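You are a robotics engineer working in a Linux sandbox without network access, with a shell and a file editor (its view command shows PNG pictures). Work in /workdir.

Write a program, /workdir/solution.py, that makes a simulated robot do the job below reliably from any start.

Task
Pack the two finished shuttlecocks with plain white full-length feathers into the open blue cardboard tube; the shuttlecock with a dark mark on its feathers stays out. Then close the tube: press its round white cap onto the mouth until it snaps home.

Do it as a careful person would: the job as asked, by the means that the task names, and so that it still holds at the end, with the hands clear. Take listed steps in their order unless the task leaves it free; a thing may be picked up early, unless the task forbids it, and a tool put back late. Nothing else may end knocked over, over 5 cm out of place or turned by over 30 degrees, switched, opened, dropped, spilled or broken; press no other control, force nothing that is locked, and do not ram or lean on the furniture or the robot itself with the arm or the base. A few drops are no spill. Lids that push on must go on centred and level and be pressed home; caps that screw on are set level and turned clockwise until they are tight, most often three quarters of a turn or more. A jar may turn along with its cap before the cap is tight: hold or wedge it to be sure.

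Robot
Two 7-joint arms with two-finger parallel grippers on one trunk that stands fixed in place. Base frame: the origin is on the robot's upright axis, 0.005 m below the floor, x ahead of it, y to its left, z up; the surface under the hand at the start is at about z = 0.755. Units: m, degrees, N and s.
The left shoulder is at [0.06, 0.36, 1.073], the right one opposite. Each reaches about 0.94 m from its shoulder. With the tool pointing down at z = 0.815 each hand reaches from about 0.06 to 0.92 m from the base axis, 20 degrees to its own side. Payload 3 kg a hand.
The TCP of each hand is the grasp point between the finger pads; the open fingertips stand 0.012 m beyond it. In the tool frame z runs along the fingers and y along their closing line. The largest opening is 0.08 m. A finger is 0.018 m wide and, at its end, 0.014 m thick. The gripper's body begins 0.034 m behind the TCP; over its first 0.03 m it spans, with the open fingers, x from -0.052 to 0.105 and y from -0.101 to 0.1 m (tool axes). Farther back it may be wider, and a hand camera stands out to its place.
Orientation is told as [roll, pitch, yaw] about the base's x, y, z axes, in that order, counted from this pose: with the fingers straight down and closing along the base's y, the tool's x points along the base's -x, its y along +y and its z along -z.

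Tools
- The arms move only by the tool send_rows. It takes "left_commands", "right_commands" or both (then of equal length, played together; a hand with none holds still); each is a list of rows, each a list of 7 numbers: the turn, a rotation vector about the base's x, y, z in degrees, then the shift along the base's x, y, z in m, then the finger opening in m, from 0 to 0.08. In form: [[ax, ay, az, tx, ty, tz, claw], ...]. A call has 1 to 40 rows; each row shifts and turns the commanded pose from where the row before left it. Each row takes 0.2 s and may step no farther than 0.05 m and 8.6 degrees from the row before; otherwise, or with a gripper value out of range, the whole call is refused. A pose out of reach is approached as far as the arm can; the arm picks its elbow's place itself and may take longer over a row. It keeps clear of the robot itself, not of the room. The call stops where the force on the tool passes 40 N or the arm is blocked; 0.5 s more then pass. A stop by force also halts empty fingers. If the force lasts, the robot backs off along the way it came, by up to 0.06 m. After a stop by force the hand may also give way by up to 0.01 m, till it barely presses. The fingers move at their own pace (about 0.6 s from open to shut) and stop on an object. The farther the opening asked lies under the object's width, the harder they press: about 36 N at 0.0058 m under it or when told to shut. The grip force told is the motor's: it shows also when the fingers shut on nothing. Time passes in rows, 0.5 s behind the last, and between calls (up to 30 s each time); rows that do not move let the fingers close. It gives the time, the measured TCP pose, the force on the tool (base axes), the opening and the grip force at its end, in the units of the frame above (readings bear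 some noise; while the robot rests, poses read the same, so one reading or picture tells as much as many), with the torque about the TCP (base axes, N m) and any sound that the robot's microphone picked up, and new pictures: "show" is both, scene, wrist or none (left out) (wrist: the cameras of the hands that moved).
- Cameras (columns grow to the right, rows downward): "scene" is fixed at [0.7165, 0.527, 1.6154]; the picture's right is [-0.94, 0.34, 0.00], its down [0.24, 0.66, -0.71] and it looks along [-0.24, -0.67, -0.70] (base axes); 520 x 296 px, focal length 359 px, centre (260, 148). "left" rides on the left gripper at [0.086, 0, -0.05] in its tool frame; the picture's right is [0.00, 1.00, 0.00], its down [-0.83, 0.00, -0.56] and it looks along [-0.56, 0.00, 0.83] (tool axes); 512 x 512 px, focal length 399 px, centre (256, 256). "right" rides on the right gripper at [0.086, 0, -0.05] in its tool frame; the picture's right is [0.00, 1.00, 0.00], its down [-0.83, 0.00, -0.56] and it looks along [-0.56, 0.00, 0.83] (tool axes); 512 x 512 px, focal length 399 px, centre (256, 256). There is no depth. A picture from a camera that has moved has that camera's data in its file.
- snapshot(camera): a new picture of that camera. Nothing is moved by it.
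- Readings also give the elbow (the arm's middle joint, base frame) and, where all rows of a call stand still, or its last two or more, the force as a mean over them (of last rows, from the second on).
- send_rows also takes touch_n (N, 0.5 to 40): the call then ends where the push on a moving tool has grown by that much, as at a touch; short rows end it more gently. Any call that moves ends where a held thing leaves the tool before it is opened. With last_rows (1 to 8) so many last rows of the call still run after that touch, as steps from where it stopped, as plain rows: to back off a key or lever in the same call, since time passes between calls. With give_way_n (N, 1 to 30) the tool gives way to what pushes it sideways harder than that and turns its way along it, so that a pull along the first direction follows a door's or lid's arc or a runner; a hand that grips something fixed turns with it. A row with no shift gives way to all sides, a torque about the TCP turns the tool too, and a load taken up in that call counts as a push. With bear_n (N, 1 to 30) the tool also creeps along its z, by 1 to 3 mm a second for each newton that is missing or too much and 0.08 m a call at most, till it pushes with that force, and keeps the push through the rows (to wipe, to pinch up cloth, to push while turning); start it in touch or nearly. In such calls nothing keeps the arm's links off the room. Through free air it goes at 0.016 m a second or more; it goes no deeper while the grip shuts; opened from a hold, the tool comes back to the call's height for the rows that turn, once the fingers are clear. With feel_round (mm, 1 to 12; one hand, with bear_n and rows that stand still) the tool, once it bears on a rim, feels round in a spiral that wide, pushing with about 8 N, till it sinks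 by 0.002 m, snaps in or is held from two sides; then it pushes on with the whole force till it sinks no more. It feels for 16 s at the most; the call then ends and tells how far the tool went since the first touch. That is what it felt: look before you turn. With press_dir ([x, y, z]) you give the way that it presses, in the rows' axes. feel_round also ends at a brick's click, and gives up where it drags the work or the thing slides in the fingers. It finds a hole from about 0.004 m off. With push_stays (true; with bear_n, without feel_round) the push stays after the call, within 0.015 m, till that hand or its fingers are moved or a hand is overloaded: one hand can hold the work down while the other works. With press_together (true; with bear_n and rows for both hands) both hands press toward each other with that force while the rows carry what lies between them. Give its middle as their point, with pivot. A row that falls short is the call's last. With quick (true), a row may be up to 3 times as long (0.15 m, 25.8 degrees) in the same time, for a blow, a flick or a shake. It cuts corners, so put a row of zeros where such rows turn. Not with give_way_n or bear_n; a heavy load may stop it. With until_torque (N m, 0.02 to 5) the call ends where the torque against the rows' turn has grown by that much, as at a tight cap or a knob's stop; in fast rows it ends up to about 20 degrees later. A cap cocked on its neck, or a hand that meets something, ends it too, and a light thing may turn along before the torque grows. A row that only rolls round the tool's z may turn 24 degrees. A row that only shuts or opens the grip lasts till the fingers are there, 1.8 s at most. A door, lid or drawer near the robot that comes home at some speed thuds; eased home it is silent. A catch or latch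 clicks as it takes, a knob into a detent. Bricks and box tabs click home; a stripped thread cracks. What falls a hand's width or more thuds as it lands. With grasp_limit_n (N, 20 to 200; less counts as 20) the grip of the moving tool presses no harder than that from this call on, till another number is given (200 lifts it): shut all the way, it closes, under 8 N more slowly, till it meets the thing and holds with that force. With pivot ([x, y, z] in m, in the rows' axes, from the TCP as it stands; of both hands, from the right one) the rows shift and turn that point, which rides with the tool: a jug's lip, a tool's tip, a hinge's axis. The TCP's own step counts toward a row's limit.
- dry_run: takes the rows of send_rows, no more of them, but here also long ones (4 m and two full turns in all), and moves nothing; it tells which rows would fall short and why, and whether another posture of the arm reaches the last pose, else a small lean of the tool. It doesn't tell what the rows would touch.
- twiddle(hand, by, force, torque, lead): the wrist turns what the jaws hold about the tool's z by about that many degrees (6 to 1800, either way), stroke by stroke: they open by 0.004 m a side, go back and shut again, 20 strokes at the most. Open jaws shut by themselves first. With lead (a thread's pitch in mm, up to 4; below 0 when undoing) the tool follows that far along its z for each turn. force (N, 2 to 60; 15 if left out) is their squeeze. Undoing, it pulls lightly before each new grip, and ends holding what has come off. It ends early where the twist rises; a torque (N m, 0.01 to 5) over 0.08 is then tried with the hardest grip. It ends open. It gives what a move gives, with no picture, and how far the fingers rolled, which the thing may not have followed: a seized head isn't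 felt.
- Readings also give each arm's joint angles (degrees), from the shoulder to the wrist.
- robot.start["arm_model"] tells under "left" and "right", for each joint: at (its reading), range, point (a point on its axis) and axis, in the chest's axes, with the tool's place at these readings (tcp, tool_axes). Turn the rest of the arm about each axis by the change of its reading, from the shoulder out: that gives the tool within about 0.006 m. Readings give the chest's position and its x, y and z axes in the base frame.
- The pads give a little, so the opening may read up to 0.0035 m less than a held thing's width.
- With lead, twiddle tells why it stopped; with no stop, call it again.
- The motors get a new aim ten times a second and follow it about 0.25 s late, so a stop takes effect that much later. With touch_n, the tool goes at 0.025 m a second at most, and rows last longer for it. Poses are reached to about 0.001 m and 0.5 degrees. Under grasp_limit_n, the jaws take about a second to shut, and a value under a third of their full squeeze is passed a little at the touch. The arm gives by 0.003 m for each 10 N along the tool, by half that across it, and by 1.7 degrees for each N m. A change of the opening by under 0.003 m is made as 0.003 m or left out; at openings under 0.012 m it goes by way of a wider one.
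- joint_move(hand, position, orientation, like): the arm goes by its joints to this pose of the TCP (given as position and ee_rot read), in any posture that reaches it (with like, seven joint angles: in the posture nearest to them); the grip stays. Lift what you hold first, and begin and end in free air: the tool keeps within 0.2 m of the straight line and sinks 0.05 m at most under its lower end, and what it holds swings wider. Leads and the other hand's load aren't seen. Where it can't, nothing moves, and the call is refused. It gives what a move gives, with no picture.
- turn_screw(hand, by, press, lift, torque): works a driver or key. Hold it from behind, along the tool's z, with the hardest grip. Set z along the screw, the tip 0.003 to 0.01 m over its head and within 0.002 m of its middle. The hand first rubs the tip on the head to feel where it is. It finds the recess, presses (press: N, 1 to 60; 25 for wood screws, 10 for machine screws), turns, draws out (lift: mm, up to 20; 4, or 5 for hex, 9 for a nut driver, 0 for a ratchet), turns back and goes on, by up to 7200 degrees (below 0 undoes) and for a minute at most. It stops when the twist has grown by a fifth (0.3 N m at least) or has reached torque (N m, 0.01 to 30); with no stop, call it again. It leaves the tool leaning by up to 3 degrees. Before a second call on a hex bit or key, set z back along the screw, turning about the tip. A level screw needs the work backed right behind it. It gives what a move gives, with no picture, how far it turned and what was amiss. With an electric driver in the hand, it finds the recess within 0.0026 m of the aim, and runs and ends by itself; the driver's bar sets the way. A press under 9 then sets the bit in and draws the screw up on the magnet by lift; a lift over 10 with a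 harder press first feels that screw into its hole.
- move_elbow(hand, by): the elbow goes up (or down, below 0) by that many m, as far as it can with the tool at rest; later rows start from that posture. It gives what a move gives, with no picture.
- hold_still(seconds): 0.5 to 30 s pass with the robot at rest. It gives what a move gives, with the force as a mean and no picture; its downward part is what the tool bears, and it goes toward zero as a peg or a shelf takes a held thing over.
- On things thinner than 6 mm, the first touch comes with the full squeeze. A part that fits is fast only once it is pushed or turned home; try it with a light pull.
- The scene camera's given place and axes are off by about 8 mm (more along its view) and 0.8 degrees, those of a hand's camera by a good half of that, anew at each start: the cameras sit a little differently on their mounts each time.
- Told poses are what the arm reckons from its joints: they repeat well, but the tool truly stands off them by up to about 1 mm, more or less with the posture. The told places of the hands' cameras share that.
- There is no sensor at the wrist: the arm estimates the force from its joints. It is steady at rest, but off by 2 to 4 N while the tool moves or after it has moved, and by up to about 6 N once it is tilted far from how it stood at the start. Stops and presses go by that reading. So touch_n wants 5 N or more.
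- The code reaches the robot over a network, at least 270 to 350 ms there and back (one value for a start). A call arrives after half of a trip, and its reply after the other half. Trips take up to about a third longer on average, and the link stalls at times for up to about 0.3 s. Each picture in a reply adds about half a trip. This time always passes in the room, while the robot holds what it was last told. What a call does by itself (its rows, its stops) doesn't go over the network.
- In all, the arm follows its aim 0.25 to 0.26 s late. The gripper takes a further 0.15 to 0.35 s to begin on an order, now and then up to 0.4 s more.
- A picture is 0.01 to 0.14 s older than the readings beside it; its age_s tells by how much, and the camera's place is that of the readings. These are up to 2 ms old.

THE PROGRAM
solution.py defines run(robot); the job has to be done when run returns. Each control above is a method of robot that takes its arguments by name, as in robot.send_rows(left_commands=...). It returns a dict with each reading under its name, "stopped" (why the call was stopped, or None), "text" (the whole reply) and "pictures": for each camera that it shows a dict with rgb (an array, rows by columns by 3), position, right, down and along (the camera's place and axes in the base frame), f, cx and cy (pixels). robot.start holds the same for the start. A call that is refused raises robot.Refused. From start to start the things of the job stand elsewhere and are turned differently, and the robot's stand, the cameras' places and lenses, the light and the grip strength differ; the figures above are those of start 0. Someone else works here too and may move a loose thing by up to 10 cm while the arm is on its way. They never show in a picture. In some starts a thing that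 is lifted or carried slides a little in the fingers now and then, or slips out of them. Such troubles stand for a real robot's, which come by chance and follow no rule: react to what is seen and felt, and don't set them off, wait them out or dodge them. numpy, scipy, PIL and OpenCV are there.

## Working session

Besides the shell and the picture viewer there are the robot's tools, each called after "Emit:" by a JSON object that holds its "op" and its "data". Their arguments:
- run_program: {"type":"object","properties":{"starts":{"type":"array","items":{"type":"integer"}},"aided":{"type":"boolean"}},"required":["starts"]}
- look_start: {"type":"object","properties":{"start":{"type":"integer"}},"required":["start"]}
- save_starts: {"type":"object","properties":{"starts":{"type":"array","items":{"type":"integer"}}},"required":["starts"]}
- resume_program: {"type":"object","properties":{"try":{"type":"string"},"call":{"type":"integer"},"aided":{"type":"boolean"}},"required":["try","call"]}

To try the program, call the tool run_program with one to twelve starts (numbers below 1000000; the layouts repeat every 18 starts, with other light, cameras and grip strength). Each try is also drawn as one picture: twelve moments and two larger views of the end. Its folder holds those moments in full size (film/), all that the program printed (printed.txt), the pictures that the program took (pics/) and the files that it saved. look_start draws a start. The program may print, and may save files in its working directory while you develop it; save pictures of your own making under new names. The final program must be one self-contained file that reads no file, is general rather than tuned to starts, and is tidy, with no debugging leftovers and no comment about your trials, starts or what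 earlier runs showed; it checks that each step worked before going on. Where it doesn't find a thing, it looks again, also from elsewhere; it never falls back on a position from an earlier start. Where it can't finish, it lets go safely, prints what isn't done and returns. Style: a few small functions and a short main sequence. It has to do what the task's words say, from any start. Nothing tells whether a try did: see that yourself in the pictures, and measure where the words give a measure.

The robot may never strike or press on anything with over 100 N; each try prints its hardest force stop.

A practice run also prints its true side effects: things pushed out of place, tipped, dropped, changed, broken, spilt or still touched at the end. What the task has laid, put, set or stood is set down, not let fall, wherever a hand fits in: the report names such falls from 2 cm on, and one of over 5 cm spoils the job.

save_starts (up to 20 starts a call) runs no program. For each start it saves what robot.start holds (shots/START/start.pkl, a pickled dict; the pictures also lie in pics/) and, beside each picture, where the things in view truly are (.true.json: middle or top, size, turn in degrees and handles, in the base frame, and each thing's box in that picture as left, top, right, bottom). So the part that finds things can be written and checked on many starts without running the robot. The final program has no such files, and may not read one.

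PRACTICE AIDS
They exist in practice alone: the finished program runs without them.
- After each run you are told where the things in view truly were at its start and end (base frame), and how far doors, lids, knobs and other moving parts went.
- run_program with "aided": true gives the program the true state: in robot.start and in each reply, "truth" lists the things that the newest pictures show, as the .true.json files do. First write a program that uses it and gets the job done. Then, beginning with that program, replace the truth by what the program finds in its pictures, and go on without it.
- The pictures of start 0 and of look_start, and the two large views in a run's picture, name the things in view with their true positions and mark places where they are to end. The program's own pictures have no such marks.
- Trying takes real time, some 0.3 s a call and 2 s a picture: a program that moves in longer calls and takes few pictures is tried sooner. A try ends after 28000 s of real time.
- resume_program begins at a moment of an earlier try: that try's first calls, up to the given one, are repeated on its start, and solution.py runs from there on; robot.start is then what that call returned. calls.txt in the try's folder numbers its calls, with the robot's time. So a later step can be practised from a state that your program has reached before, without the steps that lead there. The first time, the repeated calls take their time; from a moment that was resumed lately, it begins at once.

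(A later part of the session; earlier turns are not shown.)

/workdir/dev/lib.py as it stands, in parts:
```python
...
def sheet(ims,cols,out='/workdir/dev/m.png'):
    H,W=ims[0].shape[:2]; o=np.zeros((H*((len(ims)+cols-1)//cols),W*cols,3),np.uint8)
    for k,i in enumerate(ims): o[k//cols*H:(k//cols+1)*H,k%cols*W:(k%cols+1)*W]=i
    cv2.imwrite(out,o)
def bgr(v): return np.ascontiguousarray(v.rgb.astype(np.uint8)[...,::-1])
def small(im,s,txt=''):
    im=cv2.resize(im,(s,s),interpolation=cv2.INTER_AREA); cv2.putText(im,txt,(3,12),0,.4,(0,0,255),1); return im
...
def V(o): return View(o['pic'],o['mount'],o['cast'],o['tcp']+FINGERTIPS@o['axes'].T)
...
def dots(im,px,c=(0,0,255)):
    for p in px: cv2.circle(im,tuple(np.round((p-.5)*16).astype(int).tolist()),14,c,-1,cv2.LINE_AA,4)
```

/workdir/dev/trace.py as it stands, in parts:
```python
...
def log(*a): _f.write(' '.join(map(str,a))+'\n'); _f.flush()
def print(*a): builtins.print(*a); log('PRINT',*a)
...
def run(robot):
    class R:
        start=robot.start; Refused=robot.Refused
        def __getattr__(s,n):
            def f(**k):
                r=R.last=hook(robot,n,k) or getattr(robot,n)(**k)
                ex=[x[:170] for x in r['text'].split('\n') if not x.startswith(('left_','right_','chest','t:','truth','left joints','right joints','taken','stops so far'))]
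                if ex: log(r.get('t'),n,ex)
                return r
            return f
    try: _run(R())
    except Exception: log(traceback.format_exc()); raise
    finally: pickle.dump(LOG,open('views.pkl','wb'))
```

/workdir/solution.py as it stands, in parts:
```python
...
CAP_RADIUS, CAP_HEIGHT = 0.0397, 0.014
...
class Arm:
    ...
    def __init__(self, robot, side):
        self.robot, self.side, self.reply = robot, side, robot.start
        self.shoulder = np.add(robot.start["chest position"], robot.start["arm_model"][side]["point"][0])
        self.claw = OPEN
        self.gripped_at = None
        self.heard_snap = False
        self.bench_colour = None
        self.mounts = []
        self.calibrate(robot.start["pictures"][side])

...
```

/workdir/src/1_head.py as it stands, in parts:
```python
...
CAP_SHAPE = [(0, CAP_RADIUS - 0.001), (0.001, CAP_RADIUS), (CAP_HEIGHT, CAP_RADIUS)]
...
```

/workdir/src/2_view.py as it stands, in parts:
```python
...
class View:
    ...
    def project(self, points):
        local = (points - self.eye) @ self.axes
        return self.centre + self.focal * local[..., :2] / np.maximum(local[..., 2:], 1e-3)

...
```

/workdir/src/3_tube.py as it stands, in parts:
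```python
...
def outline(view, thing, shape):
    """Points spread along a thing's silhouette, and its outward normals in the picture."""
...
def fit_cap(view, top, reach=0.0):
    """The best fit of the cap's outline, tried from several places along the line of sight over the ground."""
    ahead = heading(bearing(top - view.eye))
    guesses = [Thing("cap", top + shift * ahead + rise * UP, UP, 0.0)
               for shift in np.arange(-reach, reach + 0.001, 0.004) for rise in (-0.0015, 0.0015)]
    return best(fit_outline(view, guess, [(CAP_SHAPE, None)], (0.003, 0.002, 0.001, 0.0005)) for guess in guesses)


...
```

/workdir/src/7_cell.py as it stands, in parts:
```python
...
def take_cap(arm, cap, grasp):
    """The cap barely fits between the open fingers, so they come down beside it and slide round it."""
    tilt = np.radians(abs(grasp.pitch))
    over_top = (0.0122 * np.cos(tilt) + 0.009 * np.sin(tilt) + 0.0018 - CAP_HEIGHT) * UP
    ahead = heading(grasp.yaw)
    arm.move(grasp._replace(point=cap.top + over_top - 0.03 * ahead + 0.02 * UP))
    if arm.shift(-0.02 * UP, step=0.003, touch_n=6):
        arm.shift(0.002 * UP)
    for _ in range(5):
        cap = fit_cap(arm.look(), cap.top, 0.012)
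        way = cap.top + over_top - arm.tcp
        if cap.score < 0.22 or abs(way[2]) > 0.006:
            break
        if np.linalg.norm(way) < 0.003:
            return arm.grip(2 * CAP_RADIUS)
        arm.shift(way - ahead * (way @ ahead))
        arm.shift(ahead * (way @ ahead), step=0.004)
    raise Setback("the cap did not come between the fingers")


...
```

View /workdir/runs/024_start250/film.png

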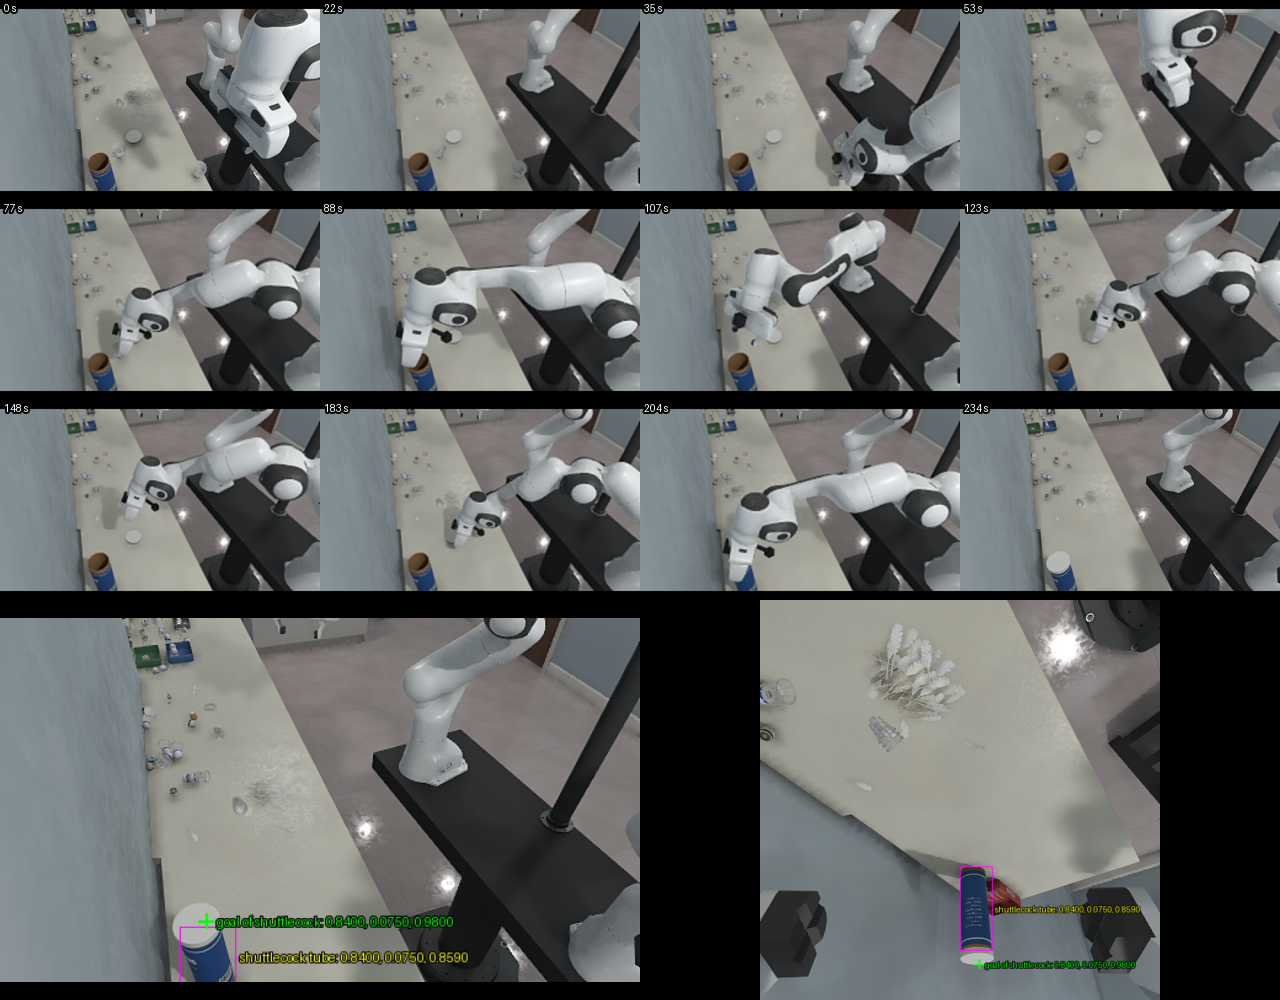

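View /workdir/runs/024_start250/film/06_107s.png

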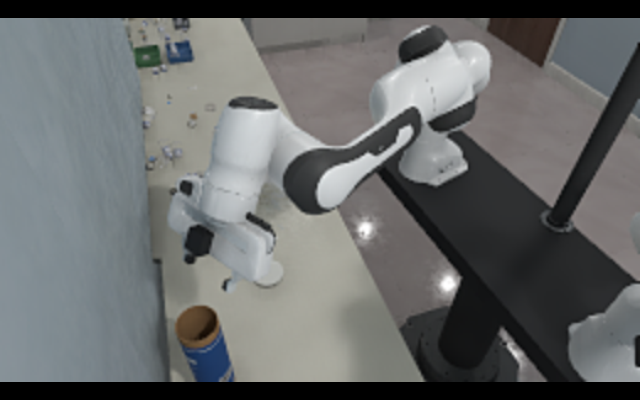

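```bash
cd /workdir && python3 - <<'E'
import pickle
d=pickle.load(open('shots/0/start.pkl','rb')); print(d['arm_model']['right']['range'], d['arm_model']['right']['at'])
p='dev/trace.py'; s=open(p).read()
s=s.replace("                if ex: log(","""                for side in('left','right'):
                    if side+'_commands' in k and n=='send_rows': JL.append((r['t'],side,r[side+'_joint angles'],r[side+'_elbow'],r[side+'_position'],r[side+'_ee_rot'],r[side+'_wrist_force']))
                if ex: log(""").replace("LOG=[]","LOG=[]; JL=[]").replace("finally: pickle.dump(LOG,open('views.pkl','wb'))","finally: pickle.dump(LOG,open('views.pkl','wb')); pickle.dump(JL,open('joints.pkl','wb'))")
open(p,'w').write(s)
p='src/7_cell.py'; s=open(p).read()
s=s.replace("+ 0.0018 - CAP_HEIGHT","+ 0.0035 - CAP_HEIGHT")
open(p,'w').write(s)
E
cat src/*.py dev/trace.py > solution.py
```

```text
[[-164.0, 164.0], [-99.0, 99.0], [-164.0, 164.0], [6.0, 174.0], [-164.0, 164.0], [-33.0, 179.0], [-209.0, 119.0]] [6.03, -18.73, 4.81, 117.97, 1.6, 80.66, 10.31]
```

Emit:
{"op": "run_program", "data": {"starts": [250,245], "aided": true}}

```text
start 250: the program ran to its end; ended at 769 s after 339 calls; force stops 0; side effects: tube/cap is still touched; picture: runs/025_start250/film.png
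truly, at the start (base frame, m): shuttlecock middle [0.75, -0.057, 0.786], turned -13.0 degrees; shuttlecock tube middle [0.84, 0.075, 0.859], turned 97.0 degrees; shuttlecock middle [0.472, 0.165, 0.786], turned 120.0 degrees
truly, at the end (base frame, m): shuttlecock tube middle [0.84, 0.075, 0.859], turned 97.0 degrees; tube cap middle [0.427, 0.483, 1.188], turned -115.0 degrees
Setback: the cap did not come between the fingers
Setback: the cap is nowhere to be seen
Setback: the cap is nowhere to be seen
Setback: the cap is nowhere to be seen
Setback: the cap is nowhere to be seen
Setback: the cap is nowhere to be seen
Setback: the cap is nowhere to be seen
Setback: the cap is nowhere to be seen
Setback: the cap is nowhere to be seen
Setback: the cap is nowhere to be seen
Not done: 2 of 2 shuttlecocks are packed and the tube is not closed.

start 245: the program ran to its end; ended at 1650 s after 996 calls; force stops 0; side effects: none; picture: runs/025_start245/film.png
truly, at the start (base frame, m): shuttlecock middle [0.575, 0.201, 0.797], turned -56.0 degrees; shuttlecock tube middle [0.792, 0.061, 0.87], turned -125.0 degrees; shuttlecock middle [0.446, 0.012, 0.797], turned 171.0 degrees
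truly, at the end (base frame, m): shuttlecock tube middle [0.803, 0.054, 0.87], turned -125.0 degrees; feather middle [0.531, -0.429, 0.773], turned 171.0 degrees; feather middle [0.504, -0.416, 0.765], turned -127.0 degrees; feather middle [0.526, -0.463, 0.766], turned -145.0 degrees; feather middle [0.555, -0.431, 0.774], turned -180.0 degrees; feather middle [0.536, -0.463, 0.766], turned -150.0 degrees; feather middle [0.535, -0.439, 0.767], turned 122.0 degrees; feather middle [0.532, -0.412, 0.772], turned 153.0 degrees
Setback: stopped in row 12 (left hand): the held thing left the tool; the commanded pose is now the measured one
Setback: the cap did not go over the rim
Setback: the cap did not go over the rim
Setback: the cap did not go over the rim
Setback: the cap did not go over the rim
Setback: stopped in row 10 (left hand): the held thing left the tool; the commanded pose is now the measured one
Setback: the cap did not go over the rim
Setback: the cap did not go over the rim
Setback: the cap did not go over the rim
Setback: a thing is no longer where it was seen
Not done: 2 of 2 shuttlecocks are packed and the tube is not closed.
```

```bash
cd /workdir; for s in 250 245; do grep -B7 -A12 -m1 "PRINT Setback" runs/025_start$s/log.txt | sed "s/('cock'[^)]*), //g; s/('tube'[^)]*), //" | grep -vE "fit_tube|fixtures|has_moved" | cut -c1-170; echo; done; cat > dev/h.py <<'E'
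from lib import *
L=pickle.load(open('runs/025_start250/views.pkl','rb')); ims=[]; top=np.array([.6557,-.1449,.7545])
for k,o in enumerate(L[:26]):
    if o['tag']!='take_cap': continue
    v=V(o); c=fit_cap(v,top,.012); top=c.top; print(k,o['tcp']*1e3,c.top*1e3,c.axis,c.score); im=bgr(v); dots(im,v.project(outline(v,c,CAP_SHAPE)[0])[::3]); ims.append(small(im,360))
sheet(ims,len(ims))
E
python3 dev/h.py
```

```text
   find_things -> [<cap [655.9, -144.9, 754.7] ax[0.0, 0.0] 0.96>]
   approach -> [left, <cap [655.9, -144.9, 754.7] ax[0.0, 0.0] 0.96>, P([655.9, -144.9, 754.7],-20,-31), -20]
LOOK 19 take_cap left P([629.9, -129.7, 758.7],-20,-30) 0.0794 [(' cap', [0.656, -0.144, 0.751], 0)]
LOOK 20 take_cap left P([654.6, -143.9, 760.4],-20,-30) 0.0797 [(' cap', [0.665, -0.149, 0.751], 0)]
LOOK 21 take_cap left P([663.6, -149.4, 761.2],-20,-30) 0.0797 [(' cap', [0.674, -0.155, 0.752], 0)]
LOOK 22 take_cap left P([673.1, -154.9, 761.3],-20,-30) 0.0797 [(' cap', [0.684, -0.16, 0.752], 0)]
LOOK 23 take_cap left P([682.2, -160.2, 762.3],-20,-30) 0.0797 [(' cap', [0.693, -0.166, 0.753], 0)]
PRINT Setback: the cap did not come between the fingers
LOOK 24 survey left P([499.7, 129.9, 1219.7],12,-0) 0.0797 [(' cap', [0.504, 0.131, 1.206], 32)]
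LOOK 25 survey right P([500.1, -129.9, 1220.9],12,0) 0.08 [(' cap', [0.426, 0.484, 1.188], 10)]
LOOK 26 inspect_tube right P([791.0, 48.7, 1066.0],-30,29) 0.08 [(' cap', [0.426, 0.484, 1.188], 10)]
   see_tube -> [<tube [839.9, 73.5, 971.2] ax[-0.0, 0.0] 0.99>, None, True]
   find_things -> []
   find_things -> []
LOOK 27 survey right P([599.1, -329.5, 1160.1],4,25) 0.08 [(' cap', [0.426, 0.483, 1.188], 10)]
LOOK 28 survey left P([599.0, 331.8, 1160.4],5,-25) 0.0797 [(' cap', [0.604, 0.33, 1.147], 25)]
   find_things -> []

LOOK 18 approach left P([496.3, -100.2, 849.9],-10,-37) 0.08 [(' cap', [0.507, -0.111, 0.762], 0)]
   find_things -> [<cap [507.4, -111.1, 767.4] ax[0.0, 0.0] 0.96>]
   approach -> [left, <cap [507.4, -111.1, 767.4] ax[0.0, 0.0] 0.96>, P([507.4, -111.1, 767.4],-10,-36), -10]
LOOK 19 take_cap left P([482.7, -93.4, 770.9],-10,-36) 0.08 [(' cap', [0.507, -0.111, 0.762], 0)]
LOOK 20 take_cap left P([505.9, -109.1, 773.6],-10,-36) 0.08 [(' cap', [0.507, -0.11, 0.762], 0)]
131.2 send_rows ['heard: thud', 'stopped in row 12 (left hand): the held thing left the tool; the commanded pose is now the measured one']
PRINT Setback: stopped in row 12 (left hand): the held thing left the tool; the commanded pose is now the measured one
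LOOK 21 survey left P([500.6, 130.6, 1219.4],12,-0) 0.0796 [('cock', [0.789, 0.061, 0.801], 4)]
LOOK 22 survey right P([500.1, -130.7, 1220.7],12,0) 0.08 [('cock', [0.789, 0.061, 0.801], 4)]
LOOK 23 inspect_tube right P([746.8, 43.3, 1078.2],-30,30) 0.08 []
   see_tube -> [<tube [791.4, 59.9, 985.1] ax[-0.01, -0.0] 0.99>, None, True]
   find_things -> [<cap [535.5, -101.7, 769.1] ax[0.0, 0.0] 0.77>]
   find_things -> [<cap [538.4, -99.3, 769.1] ax[0.0, 0.0] 0.92>]
   survey -> [<cap [538.4, -99.3, 769.1] ax[0.0, 0.0] 0.92>]
   seating -> [[-0.253  -0.1593  0.    ], -0.2300]
None dry_run ['every row is in reach']
   plan -> [left, P([538.4, -99.3, 769.1],-10,-34), -10]

19 [ 629.9 -129.7  758.7] [ 654.59 -144.1   756.36] [0. 0. 1.] 0.75
20 [ 654.6 -143.9  760.4] [ 663.98 -149.43  756.85] [ 0. -0.  1.] 0.96875
21 [ 663.6 -149.4  761.2] [ 672.62 -155.22  757.84] [ 0. -0.  1.] 0.975
22 [ 673.1 -154.9  761.3] [ 682.3  -160.43  757.87] [ 0. -0.  1.] 0.96875
23 [ 682.2 -160.2  762.3] [ 691.49 -165.83  758.87] [ 0. -0.  1.] 0.96875
```

View /workdir/dev/m.png

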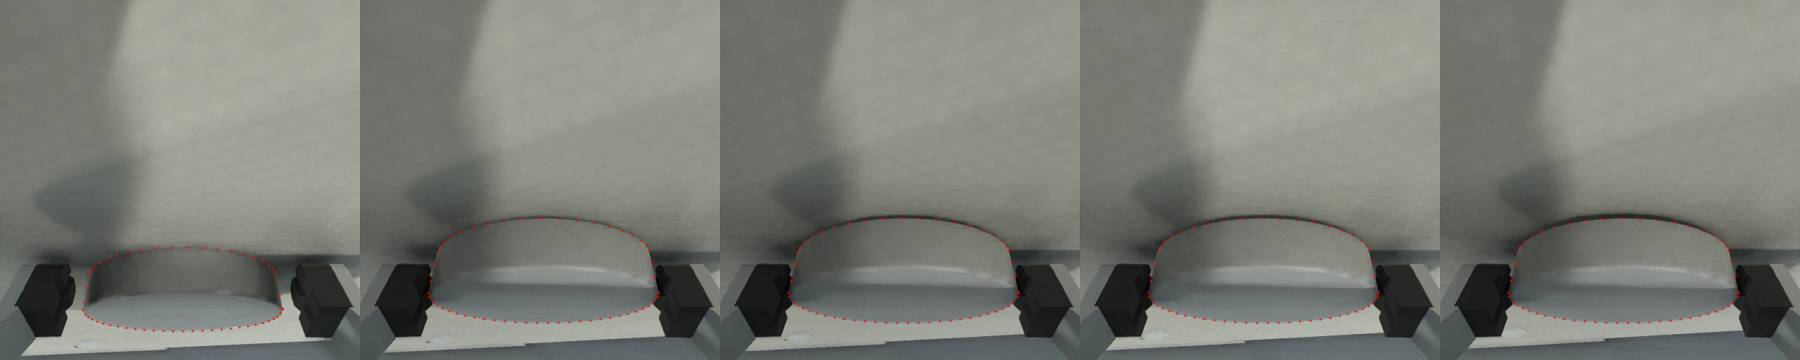

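```bash
cd /workdir && cat src/1_head.py src/2_view.py src/3_tube.py src/4_white.py
```

```text
"""Pack the plain shuttlecocks into the blue tube, then press the cap on until it snaps."""
from collections import namedtuple
from contextlib import suppress

import cv2
import numpy as np
from scipy.ndimage import gaussian_filter, gaussian_filter1d, map_coordinates, maximum_filter
from scipy.optimize import least_squares
from scipy.spatial.transform import Rotation
from scipy.stats import siegelslopes

SHUTTLECOCKS = 2
MOST_SETBACKS = 10
ROUGH_BENCH_HEIGHT = 0.755

# Sizes of the things (m).
TUBE_RADIUS, TUBE_HEIGHT, COLLAR_HEIGHT = 0.0365, 0.23, 0.018
CAP_RADIUS, CAP_HEIGHT = 0.0397, 0.014
SKIRT_RADIUS, CORK_RADIUS, SHUTTLE_HEIGHT = 0.0325, 0.0135, 0.085
FEATHERS_MIDDLE = 0.018  # under their tips
TRAY_HEIGHT = 0.04
LYING_TILT = 74.5  # degrees between a fallen shuttlecock's axis and the vertical

# Shapes as stacks of circles: (depth under the top, radius).
TUBE_SHAPE = [(0, TUBE_RADIUS), (TUBE_HEIGHT, TUBE_RADIUS)]
COLLAR_SHAPE = [(0, TUBE_RADIUS), (COLLAR_HEIGHT, TUBE_RADIUS)]
BAND_SHAPE = [(COLLAR_HEIGHT, 0.03665), (0.0295, 0.03665)]
CAP_SHAPE = [(0, CAP_RADIUS - 0.001), (0.001, CAP_RADIUS), (CAP_HEIGHT, CAP_RADIUS)]
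CAP_FACE = [(0, CAP_RADIUS), (0, 0)]
FEATHERS = [(0.002, SKIRT_RADIUS), (0.032, 0.0215)]
CORK = [(0.06, 0), (0.06, CORK_RADIUS), (0.073, CORK_RADIUS), (0.083, 0.007)]
CORK_BAND = [(0.0635, CORK_RADIUS), (0.0675, CORK_RADIUS)]

# The hand in its tool frame (m).
OPEN = 0.08
FINGERTIPS = np.array([[0.008, -0.031, 0.012], [0.008, 0.031, 0.012]])
PAD_TIP_EDGES = np.array([[0.0075, -0.044, 0.0109], [0.0075, 0.044, 0.0109]])
PAD_INNER_CORNERS = np.array([[-0.0056, -0.04, 0.0122], [-0.0056, 0.04, 0.0122]])
HAND_BALLS = np.array(  # x, y, z, radius: fingers, palm, camera, flange
    [(0, side * y, z, r) for side in (-1, 1) for y, z, r in ((0.046, 0.001, 0.011), (0.055, -0.025, 0.014))]
    + [(0, y, z, 0.03) for y in np.linspace(-0.078, 0.078, 7) for z in (-0.058, -0.095)]
    + [(-0.035, 0, -0.063, 0.025), (0.095, 0, -0.069, 0.021), (0.055, 0, -0.085, 0.015)]
    + [(-0.05, y, -0.133, 0.025) for y in (-0.05, 0.05)] + [(0, 0, z, 0.05) for z in (-0.14, -0.19, -0.25)])

# The arm (m): from the TCP to the wrist, its two links, and how near and far the wrist works from the shoulder.
WRIST_BACK, WRIST_ASIDE, UPPER_ARM, FOREARM = 0.207, 0.088, 0.327, 0.393
FOLDED, STRETCHED = 0.3, 0.712

# Where the left hand looks over the bench from, and where it waits: x, y, z, pitch, yaw. The right one mirrors them.
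VANTAGES = [(0.5, 0.13, 1.22, 12, 0), (0.6, 0.33, 1.16, 5, -25), (0.47, 0.03, 1.13, 25, 0), (0.74, 0.3, 1.12, 0, -80),
            (0.68, 0.05, 1.12, 0, -20)]
WAITING = (0.42, 0.49, 1.2, -10, -50)

UP = np.array([0.0, 0.0, 1.0])

Pose = namedtuple("Pose", "point pitch yaw")
Thing = namedtuple("Thing", "kind top axis score")


class Setback(Exception):
    """A step did not go as planned."""


# ---------------------------------------------------------------- geometry

def tool_axes(pitch, yaw, roll=0.0):
    """The tool's x, y and z as columns."""
    return Rotation.from_euler("xyz", [roll, pitch, yaw], degrees=True).as_matrix() * [-1, 1, -1]


def heading(yaw):
    return np.array([np.cos(np.radians(yaw)), np.sin(np.radians(yaw)), 0.0])


def bearing(vector):
    return np.degrees(np.arctan2(vector[1], vector[0]))


def unit(vectors):
    return vectors / np.linalg.norm(vectors, axis=-1, keepdims=True)


def apart(first, second):
    """Distance between two points as seen from above."""
    return np.linalg.norm((first - second)[..., :2], axis=-1)


def at_height(pose, height):
    return pose._replace(point=np.append(pose.point[:2], height))


def backed(pose, by):
    """A pose drawn back along the fingers."""
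    return pose._replace(point=pose.point - by * tool_axes(pose.pitch, pose.yaw)[:, 2])


def spokes(count, axis=UP):
    """Unit vectors spread evenly round an axis."""
    first = unit(np.cross(axis, np.eye(3)[np.argmin(np.abs(axis))]))
    angles = np.linspace(0, 2 * np.pi, count, endpoint=False)[:, None]
    return np.cos(angles) * first + np.sin(angles) * np.cross(axis, first)


# ---------------------------------------------------------------- cameras

def blobs(mask, least=30):
    """Pixels (column, row) of each connected patch, the largest first."""
    _, labels, stats, _ = cv2.connectedComponentsWithStats(mask.astype(np.uint8))
    order = 1 + np.argsort(-stats[1:, cv2.CC_STAT_AREA])
    return [np.argwhere(labels == k)[:, ::-1] for k in order[:6] if stats[k, cv2.CC_STAT_AREA] >= least]


def opened(mask, size):
    return cv2.morphologyEx(mask.astype(np.uint8), cv2.MORPH_OPEN, np.ones((size, size))) > 0


def grown(mask, by):
    return cv2.distanceTransform((~mask).astype(np.uint8), cv2.DIST_L2, 5) <= by


def hull_mask(pixels, shape):
    return cv2.fillConvexPoly(np.zeros(shape, np.uint8), cv2.convexHull(pixels.reshape(-1, 2).astype(np.int32)), 1) > 0


def ramp(values, zero, one):
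    return np.clip((values - zero) / (one - zero), 0, 1)


def sample(image, pixels):
    """The image's values at fractional pixels; 0 outside it."""
    return map_coordinates(image, [pixels[..., 1] - 0.5, pixels[..., 0] - 0.5], output=float, order=1)


class View:
    """One picture of a hand camera, with its colours judged against the cream bench.

    `mount` corrects the told camera by a shift in its own axes and a roll. `fingertips` are two points
    that bound the picture's lower corners, where the fingers show.
    """

    def __init__(self, picture, mount, bench_colour, fingertips):
        told = np.column_stack([picture["right"], picture["down"], picture["along"]])
        self.eye = picture["position"] + told @ mount[:3]
        self.axes = told @ Rotation.from_rotvec([0, 0, mount[3]]).as_matrix()
        self.focal, self.centre = picture["f"], np.array([picture["cx"], picture["cy"]], float)
        self.rgb = np.asarray(picture["rgb"], np.float32)
        (left, top), (right, _) = np.maximum(self.project(fingertips), 0).astype(int)
        self.free = np.ones(self.rgb.shape[:2], bool)
        self.free[top:, :left] = self.free[top:, right:] = False

        colour = (cv2.GaussianBlur(self.rgb, (0, 0), 1.2) + 4) / (bench_colour + 4)
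        red, green, blue = np.moveaxis(np.log(colour), 2, 0)
        cool, pink = blue - (red + green) / 2, red - green
        self.light = colour.mean(axis=2)
        self.blue = blue - red > 0.6
        self.red = pink > 0.55
        self.brown = (red - blue > 0.35) & (green - blue > 0.25 * (red - blue))
        self.tube = opened(grown(self.blue, 8), 37)
        self.bluish = ramp(cool, 0.16, 0.28) * ~self.tube
        self.wall = (cool > 0.095) & (cool < 0.25) & (pink < -0.04) & self.free
        self.bench = (np.abs(cool) < 0.04) & (np.abs(cool + pink) < 0.025) & self.free
        self.white = (ramp(cool + 0.9 * pink, 0.012, 0.028) * ramp(cool, 0.015, 0.03) * ramp(cool - pink, 0.17, 0.14)
                      * ramp(pink, 0.03, 0.015) * (self.light > 0.4) * self.free * ~self.tube)

    def project(self, points):
        local = (points - self.eye) @ self.axes
        return self.centre + self.focal * local[..., :2] / np.maximum(local[..., 2:], 1e-3)

    def scale(self, point):
        """Pixels per metre at a point."""
        return self.focal / max((point - self.eye) @ self.axes[:, 2], 0.03)

    def on_level(self, pixels, height):
        """Where the rays through pixels come down to a height."""
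        rays = np.insert(pixels - self.centre, 2, self.focal, axis=-1) @ self.axes.T
        return self.eye + rays * (height - self.eye[2]) / np.minimum(rays[..., 2:], -1)

    def within(self, pixels, margin=2):
        return np.all((pixels > margin) & (pixels < 2 * self.centre - margin), axis=-1)


def main_colour(picture):
    """The colour that fills most of the middle of a picture."""
    logs = np.log(cv2.blur(np.asarray(picture["rgb"], np.float32), (5, 5))[150:330, 130:380].reshape(-1, 3) + 4)
    light = logs.mean(axis=1, keepdims=True)
    return np.exp(np.median(logs - light, axis=0) + np.median(light)) - 4


def falling_edge(profile):
    """Fractional index of the steepest fall in a profile."""
    fall = -np.diff(gaussian_filter1d(profile, 0.7))
    weight = np.maximum(fall - 0.4 * fall.max(), 1e-9) * (np.abs(np.arange(len(fall)) - fall.argmax()) <= 2)
    return 1 + weight @ np.arange(len(fall)) / weight.sum()


def pad_marks(half):
    """Innermost column and top row of the black finger pad in the right half of a picture."""
    dark = cv2.GaussianBlur(half, (0, 0), 1.5) < 0.6 * np.median(half[300:, :100])
    dark[:310] = dark[:, :90] = False
    for pad in blobs(opened(dark, 7), 3000):
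        left, top, _, height = cv2.boundingRect(pad.astype(np.int32))
        if top > 310 and left > 90 and 80 < height < 130:
            column = min(falling_edge(half[top + k:top + k + 7, left - 6:left + 7].mean(0)) for k in range(20, 34, 3))
            row = falling_edge(half[top - 6:top + 7, left + 18:left + 38].mean(1))
            return left - 6 + column, top - 6 + row
    return None


def fit_mount(picture, tcp, axes):
    """The camera's error on its mount, from where the open pads show in its picture."""
    light = np.asarray(picture["rgb"], float).max(axis=2)
    middle = light.shape[1] // 2
    left, right = pad_marks(light[:, middle - 1::-1]), pad_marks(light[:, middle:])
    if left is None or right is None:
        return None
    told = np.column_stack([picture["right"], picture["down"], picture["along"]])
    marks = (tcp + np.vstack([PAD_INNER_CORNERS, PAD_TIP_EDGES]) @ axes.T - picture["position"]) @ told
    seen = np.array([-left[0], right[0], left[1] - picture["cy"], right[1] - picture["cy"]]) / picture["f"]

    def misfit(mount):
        local = (marks - mount[:3]) @ Rotation.from_rotvec([0, 0, mount[3]]).as_matrix()
        return local[range(4), [0, 0, 1, 1]] / local[:, 2] - seen

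    mount = least_squares(misfit, np.zeros(4)).x
    return mount if abs(mount[3]) < 0.02 and np.linalg.norm(mount[:3]) < 0.03 else None


# ---------------------------------------------------------------- outlines of round things

def best(things):
    return max(things, key=lambda thing: thing.score)


def circles(thing, shape, count):
    return np.array([thing.top - depth * thing.axis + radius * spokes(count, thing.axis) for depth, radius in shape])


def covered(view, thing, shape):
    """Mask of the pixels that a thing covers."""
    return hull_mask(view.project(circles(thing, shape, 36)), view.light.shape)


def outline(view, thing, shape):
    """Points spread along a thing's silhouette, and its outward normals in the picture."""
    points = circles(thing, shape, 120).reshape(-1, 3)
    order = cv2.convexHull(view.project(points).astype(np.float32), returnPoints=False)[:, 0]
    hull = points[np.append(order, order[0])]
    run = np.append(0, np.cumsum(np.linalg.norm(np.diff(hull, axis=0), axis=1)))
    points = np.column_stack([np.interp(np.arange(160) / 160 * run[-1], run, values) for values in hull.T])
    tangents = view.project(np.roll(points, -1, 0)) - view.project(np.roll(points, 1, 0))
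    return points, unit(tangents[:, ::-1] * [1, -1])


def find_edges(view, thing, shape, colour, reach):
    """The sharpest changes of colour near a silhouette; with a colour mask, only where that colour ends."""
    points, normals = outline(view, thing, shape)
    reach = max(2.0, reach * view.scale(thing.top))
    steps = np.arange(-reach - 4, reach + 4.1, 0.25)
    lines = view.project(points)[:, None] + normals[:, None] * steps[:, None]
    slopes = np.array([gaussian_filter(sample(view.rgb[..., k], lines), (1, 3), order=(0, 1)) for k in range(3)])
    change = (np.linalg.norm(slopes, axis=0) / 2 + np.abs(slopes[2] - slopes[0])) * (np.abs(steps) <= reach)
    if colour is not None:
        leaving = -15 * gaussian_filter1d(sample(colour, lines), 6, order=1)
        change *= (np.abs(steps - steps[leaving.argmax(axis=1), None]) <= 3) & (leaving.max(axis=1)[:, None] > 0.6)
    edges = lines[np.arange(len(lines)), change.argmax(axis=1)]
    return points, normals, edges, (change.max(axis=1) > 0.5) & view.within(edges, 5)


def fit_outline(view, thing, parts, reaches, hidden=None):
    """Refine a thing's place and lean; its score is the share of its first part's outline that is borne out."""
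    upright, stiffness = thing.axis, 200 if thing.kind == "tube" else 20
    for reach in reaches:
        found = [find_edges(view, thing, shape, colour, reach) for shape, colour in parts]
        points, normals, edges, clear = map(np.concatenate, zip(*found))
        if hidden is not None:
            clear &= sample(hidden, edges) + sample(hidden, view.project(points)) == 0
        if clear.sum() < 30:
            return thing._replace(score=0.0)
        slack = max(0.5, 0.1 * reach * view.scale(thing.top))

        def misfit(change):
            turn = np.append(change[3:], 0)
            moved = view.project(points + change[:3] + np.cross(turn, points - thing.top))
            lean = thing.axis + np.cross(turn, thing.axis) - upright
            return np.concatenate([np.arcsinh(np.sum((moved - edges) * normals, axis=1) / slack) * clear, stiffness * lean])

        fit = least_squares(misfit, np.zeros(5), x_scale=[0.001] * 3 + [0.02] * 2, max_nfev=25)
        axis = unit(thing.axis + np.cross(np.append(fit.x[3:], 0), thing.axis))
        thing = Thing(thing.kind, thing.top + fit.x[:3], axis, np.mean(clear[:160] & (np.abs(fit.fun[:160]) < 1.3)))
    return thing


def fit_cap(view, top, reach=0.0):
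    """The best fit of the cap's outline, tried from several places along the line of sight over the ground."""
    ahead = heading(bearing(top - view.eye))
    guesses = [Thing("cap", top + shift * ahead + rise * UP, UP, 0.0)
               for shift in np.arange(-reach, reach + 0.001, 0.004) for rise in (-0.0015, 0.0015)]
    return best(fit_outline(view, guess, [(CAP_SHAPE, None)], (0.003, 0.002, 0.001, 0.0005)) for guess in guesses)


def fit_tube(view, mouth, hidden=None):
    """The best fit of the tube's collar and the blue band under it, tried at `mouth` and at every brown patch."""
    parts = [(COLLAR_SHAPE, view.brown), (BAND_SHAPE, view.blue)]
    middles = [np.array(cv2.minEnclosingCircle(patch.astype(np.float32))[0]) for patch in blobs(view.brown, 1500)]
    guesses = [mouth] + [view.on_level(middle, mouth[2] - 0.009) + 0.009 * UP for middle in middles]
    fits = [fit_outline(view, Thing("tube", guess, UP, 0.0), parts, (0.012, 0.004, 0.0015, 0.0007), hidden)
            for guess in guesses]
    return best(fit._replace(score=fit.score * (abs(fit.top[2] - mouth[2]) < 0.05)) for fit in fits)


def tube_foot(view, bench):
    """Roughly where the tube stands, from the lowest of its blue; None if it does not show."""
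    patches = blobs(opened(view.blue, 7), 500)
    if not patches:
        return None
    spots = view.on_level(patches[0], bench + 0.025)
    nearest = spots[apart(spots, view.eye).argmin()]
    return nearest + TUBE_RADIUS * heading(bearing(nearest - view.eye)) - 0.025 * UP


def tube_has_moved(view, tube):
    blue = opened(view.blue, 15)
    stray = blue & ~grown(covered(view, tube, TUBE_SHAPE), 0.012 * view.scale(tube.top))
    return stray.sum() > max(300, 0.1 * blue.sum())


# ---------------------------------------------------------------- finding the cap and the shuttlecocks

AROUND, GAPS, WHITE, BAND = 1, 2, 3, 4


def quads(view, thing, shape):
    """The facets of a shape as quadrilaterals in the picture."""
    rings = view.project(circles(thing, shape, 24))
    turned = np.roll(rings, 1, axis=1)
    return np.stack([rings[:-1], turned[:-1], turned[1:], rings[1:]], axis=2).reshape(-1, 4, 2)


def draw(view, thing):
    """How a thing would look: the corner of its patch in the picture, and that patch painted with its parts."""
    layers = [(WHITE, quads(view, thing, CAP_FACE))]
    if thing.kind != "cap":
        facing = spokes(24, thing.axis) @ unit(view.eye - thing.top) > 0.1
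        layers = [(GAPS, quads(view, thing, CORK)), (WHITE, quads(view, thing, CORK[:2])),
                  (BAND, quads(view, thing, CORK_BAND)[facing]), (WHITE, quads(view, thing, FEATHERS))]
    pixels = np.concatenate([facets.reshape(-1, 2) for _, facets in layers]).clip(-200, 800).astype(np.float32)
    margin = int(0.007 * view.scale(thing.top)) + 2
    corner = np.floor(pixels.min(axis=0)).astype(int) - margin
    paint = np.zeros((np.ceil(pixels.max(axis=0)).astype(int) + margin - corner)[::-1], np.uint8)
    for part, facets in [(GAPS, [cv2.convexHull(pixels)[:, 0]])] + layers:
        for facet in facets:
            cv2.fillConvexPoly(paint, np.round((facet - corner - 0.5) * 16).astype(np.int32), part, shift=4)
    paint[grown(paint > 0, margin) & (paint == 0)] = AROUND
    return corner, paint


def cut(image, corner, shape):
    """A patch of an image, filled with 0 beyond its borders."""
    return cv2.warpAffine(image.astype(np.float32), np.column_stack([np.eye(2), -corner]), tuple(shape[::-1]))


def match(view, thing, reach):
    """Slide a thing over the bench to where the picture looks most like it."""
    corner, paint = draw(view, thing)
    span = int(reach * view.scale(thing.top)) + 1

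    def share(image, part):
        weights = (paint == part) / max(np.sum(paint == part), 0.005 * paint.size)
        window = cut(image, corner - span, np.add(paint.shape, 2 * span))
        return cv2.matchTemplate(window, weights.astype(np.float32), cv2.TM_CCORR)

    plain = view.free - view.white
    scores = share(view.white, WHITE) + share(plain, AROUND) - 0.5 * share(view.free, AROUND) - 0.5
    scores += 0.3 * share(view.bluish, BAND) - 0.3 * (thing.kind != "cap") * (share(view.white, GAPS) - 0.4)
    _, score, _, shift = cv2.minMaxLoc(scores)
    waist = thing.top - 0.055 * thing.axis * (thing.kind != "cap")
    return thing._replace(top=thing.top + view.on_level(view.project(waist) + shift - span, waist[2]) - waist, score=score)


def is_wanted(view, thing):
    """Is a match the smooth round cap, or a finished shuttlecock with no dark mark on its feathers?"""
    pixels = quads(view, thing, np.linspace(*(CAP_FACE if thing.kind == "cap" else FEATHERS), 6)).mean(axis=1)
    if thing.score < 0.55 or sample(view.free & ~view.blue, pixels).mean() < 0.85:
        return False
    blurred = cv2.GaussianBlur(view.light, (0, 0), 0.0015 * view.scale(thing.top) + 1)
    smooth = np.median(sample(np.abs(view.light / blurred - 1), pixels)) < 0.005 + 2e-6 * view.scale(thing.top)
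    if thing.kind == "cap":
        return smooth and fit_cap(view, thing.top).score > 0.6
    light = sample(view.light, pixels)
    marked = np.mean((light < 0.5 * np.median(light)) & (sample(view.free & ~view.blue, pixels) == 1)) > 0.035
    corner, paint = draw(view, thing)
    band = cut(view.bluish, corner, paint.shape)[paint == BAND]
    band_hidden = band.size < (max(100, 0.008 * paint.size) if thing.kind == "standing" else 0.004 * paint.size)
    return not smooth and not marked and (band.sum() > 0.2 * band.size or band_hidden and thing.score > 0.65)


def white_middle(thing):
    return thing.top - (thing.kind != "cap") * FEATHERS_MIDDLE * thing.axis


def lying(middle, yaw):
    """A shuttlecock on its side, given by the middle of its feathers and the way they point."""
    axis = -tool_axes(LYING_TILT, yaw)[:, 2]
    return Thing("lying", middle + FEATHERS_MIDDLE * axis, axis, 0.0)


def guesses_at(view, pixel, bench):
    """The cap, a standing and a lying shuttlecock that would each show as a white patch round a pixel."""
    feathers = view.on_level(pixel, bench + SHUTTLE_HEIGHT - FEATHERS_MIDDLE)
    return [Thing("cap", view.on_level(pixel, bench + CAP_HEIGHT), UP, 0.0),
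            Thing("standing", feathers + FEATHERS_MIDDLE * UP, UP, 0.0), lying(view.on_level(pixel, bench + 0.0265), 0)]


def refine(view, thing):
    for reach, turns in ((0.035, range(0, 360, 20)), (0.012, range(-15, 16, 5)), (0.004, (-2, 0, 2))):
        turned = [lying(white_middle(thing), bearing(thing.axis) + turn) for turn in turns]
        thing = best(match(view, guess, reach) for guess in (turned if thing.kind == "lying" else [thing]))
    return thing


def bench_grid(height, step):
    return np.stack(np.meshgrid(np.arange(0.25, 1.0, step), np.arange(-0.7, 0.7, step), [height]), axis=-1)[:, :, 0]


def find_things(view, bench, expected=()):
    """The cap and the plain shuttlecocks in a view, sought where expected and at white patches of their size."""
    pixels = view.project(bench_grid(bench + 0.04, 0.004))
    white = sample(view.white, pixels)
    spots = gaussian_filter(white, 4) - gaussian_filter(white, 14)
    seeds = pixels[(spots == maximum_filter(spots, 17)) & (spots > 0.2)]
    top = hull_mask(np.vstack(blobs(opened(view.bench, 7), 2000) or [[0, 0]]), view.light.shape)
    found = [refine(view, guess) for seed in seeds for guess in guesses_at(view, seed, bench)]
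    found = [thing for thing in found if sample(top, view.project(np.array([[*white_middle(thing)[:2], bench]]))).all()]
    kept = []
    for thing in sorted(found + [refine(view, thing) for thing in expected], key=lambda thing: -thing.score):
        others = [view.on_level(view.project(white_middle(other)), white_middle(thing)[2]) for other in kept]
        if all(apart(white_middle(thing), other) > 0.04 for other in others) and is_wanted(view, thing):
            kept.append(thing)
    return kept


def distinct(things):
    """One of each group of findings that show the same thing, the best first."""
    kept = []
    for thing in sorted(things, key=lambda thing: -thing.score):
        if all(apart(thing.top, other.top) > 0.05 for other in kept):
            kept.append(thing)
    return kept


def find_fixtures(views, bench):
    """The red tray and the wall behind the bench as upright columns: x, y, top, radius."""
    grid = bench_grid(bench, 0.01).reshape(-1, 3)
    tray = edge = np.zeros(len(grid), bool)
    for view in views:
        tray = tray | (sample(opened(view.red, 3), view.project(grid + TRAY_HEIGHT / 2 * UP)) > 0.9)
        edge = edge | (sample(view.bench, view.project(grid)) * sample(view.wall, view.project(grid + [0.02, 0, 0])) > 0.9)
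    columns = [(x, y, bench + TRAY_HEIGHT, 0.005) for x, y, _ in grid[tray]]
    if edge.sum() > 20:
        slope, offset = siegelslopes(grid[edge, 0], grid[edge, 1])
        columns.append((*([offset + 0.03, 0] + 50 * unit(np.array([1, -slope]))), 3.0, 50.0))
    return columns
```

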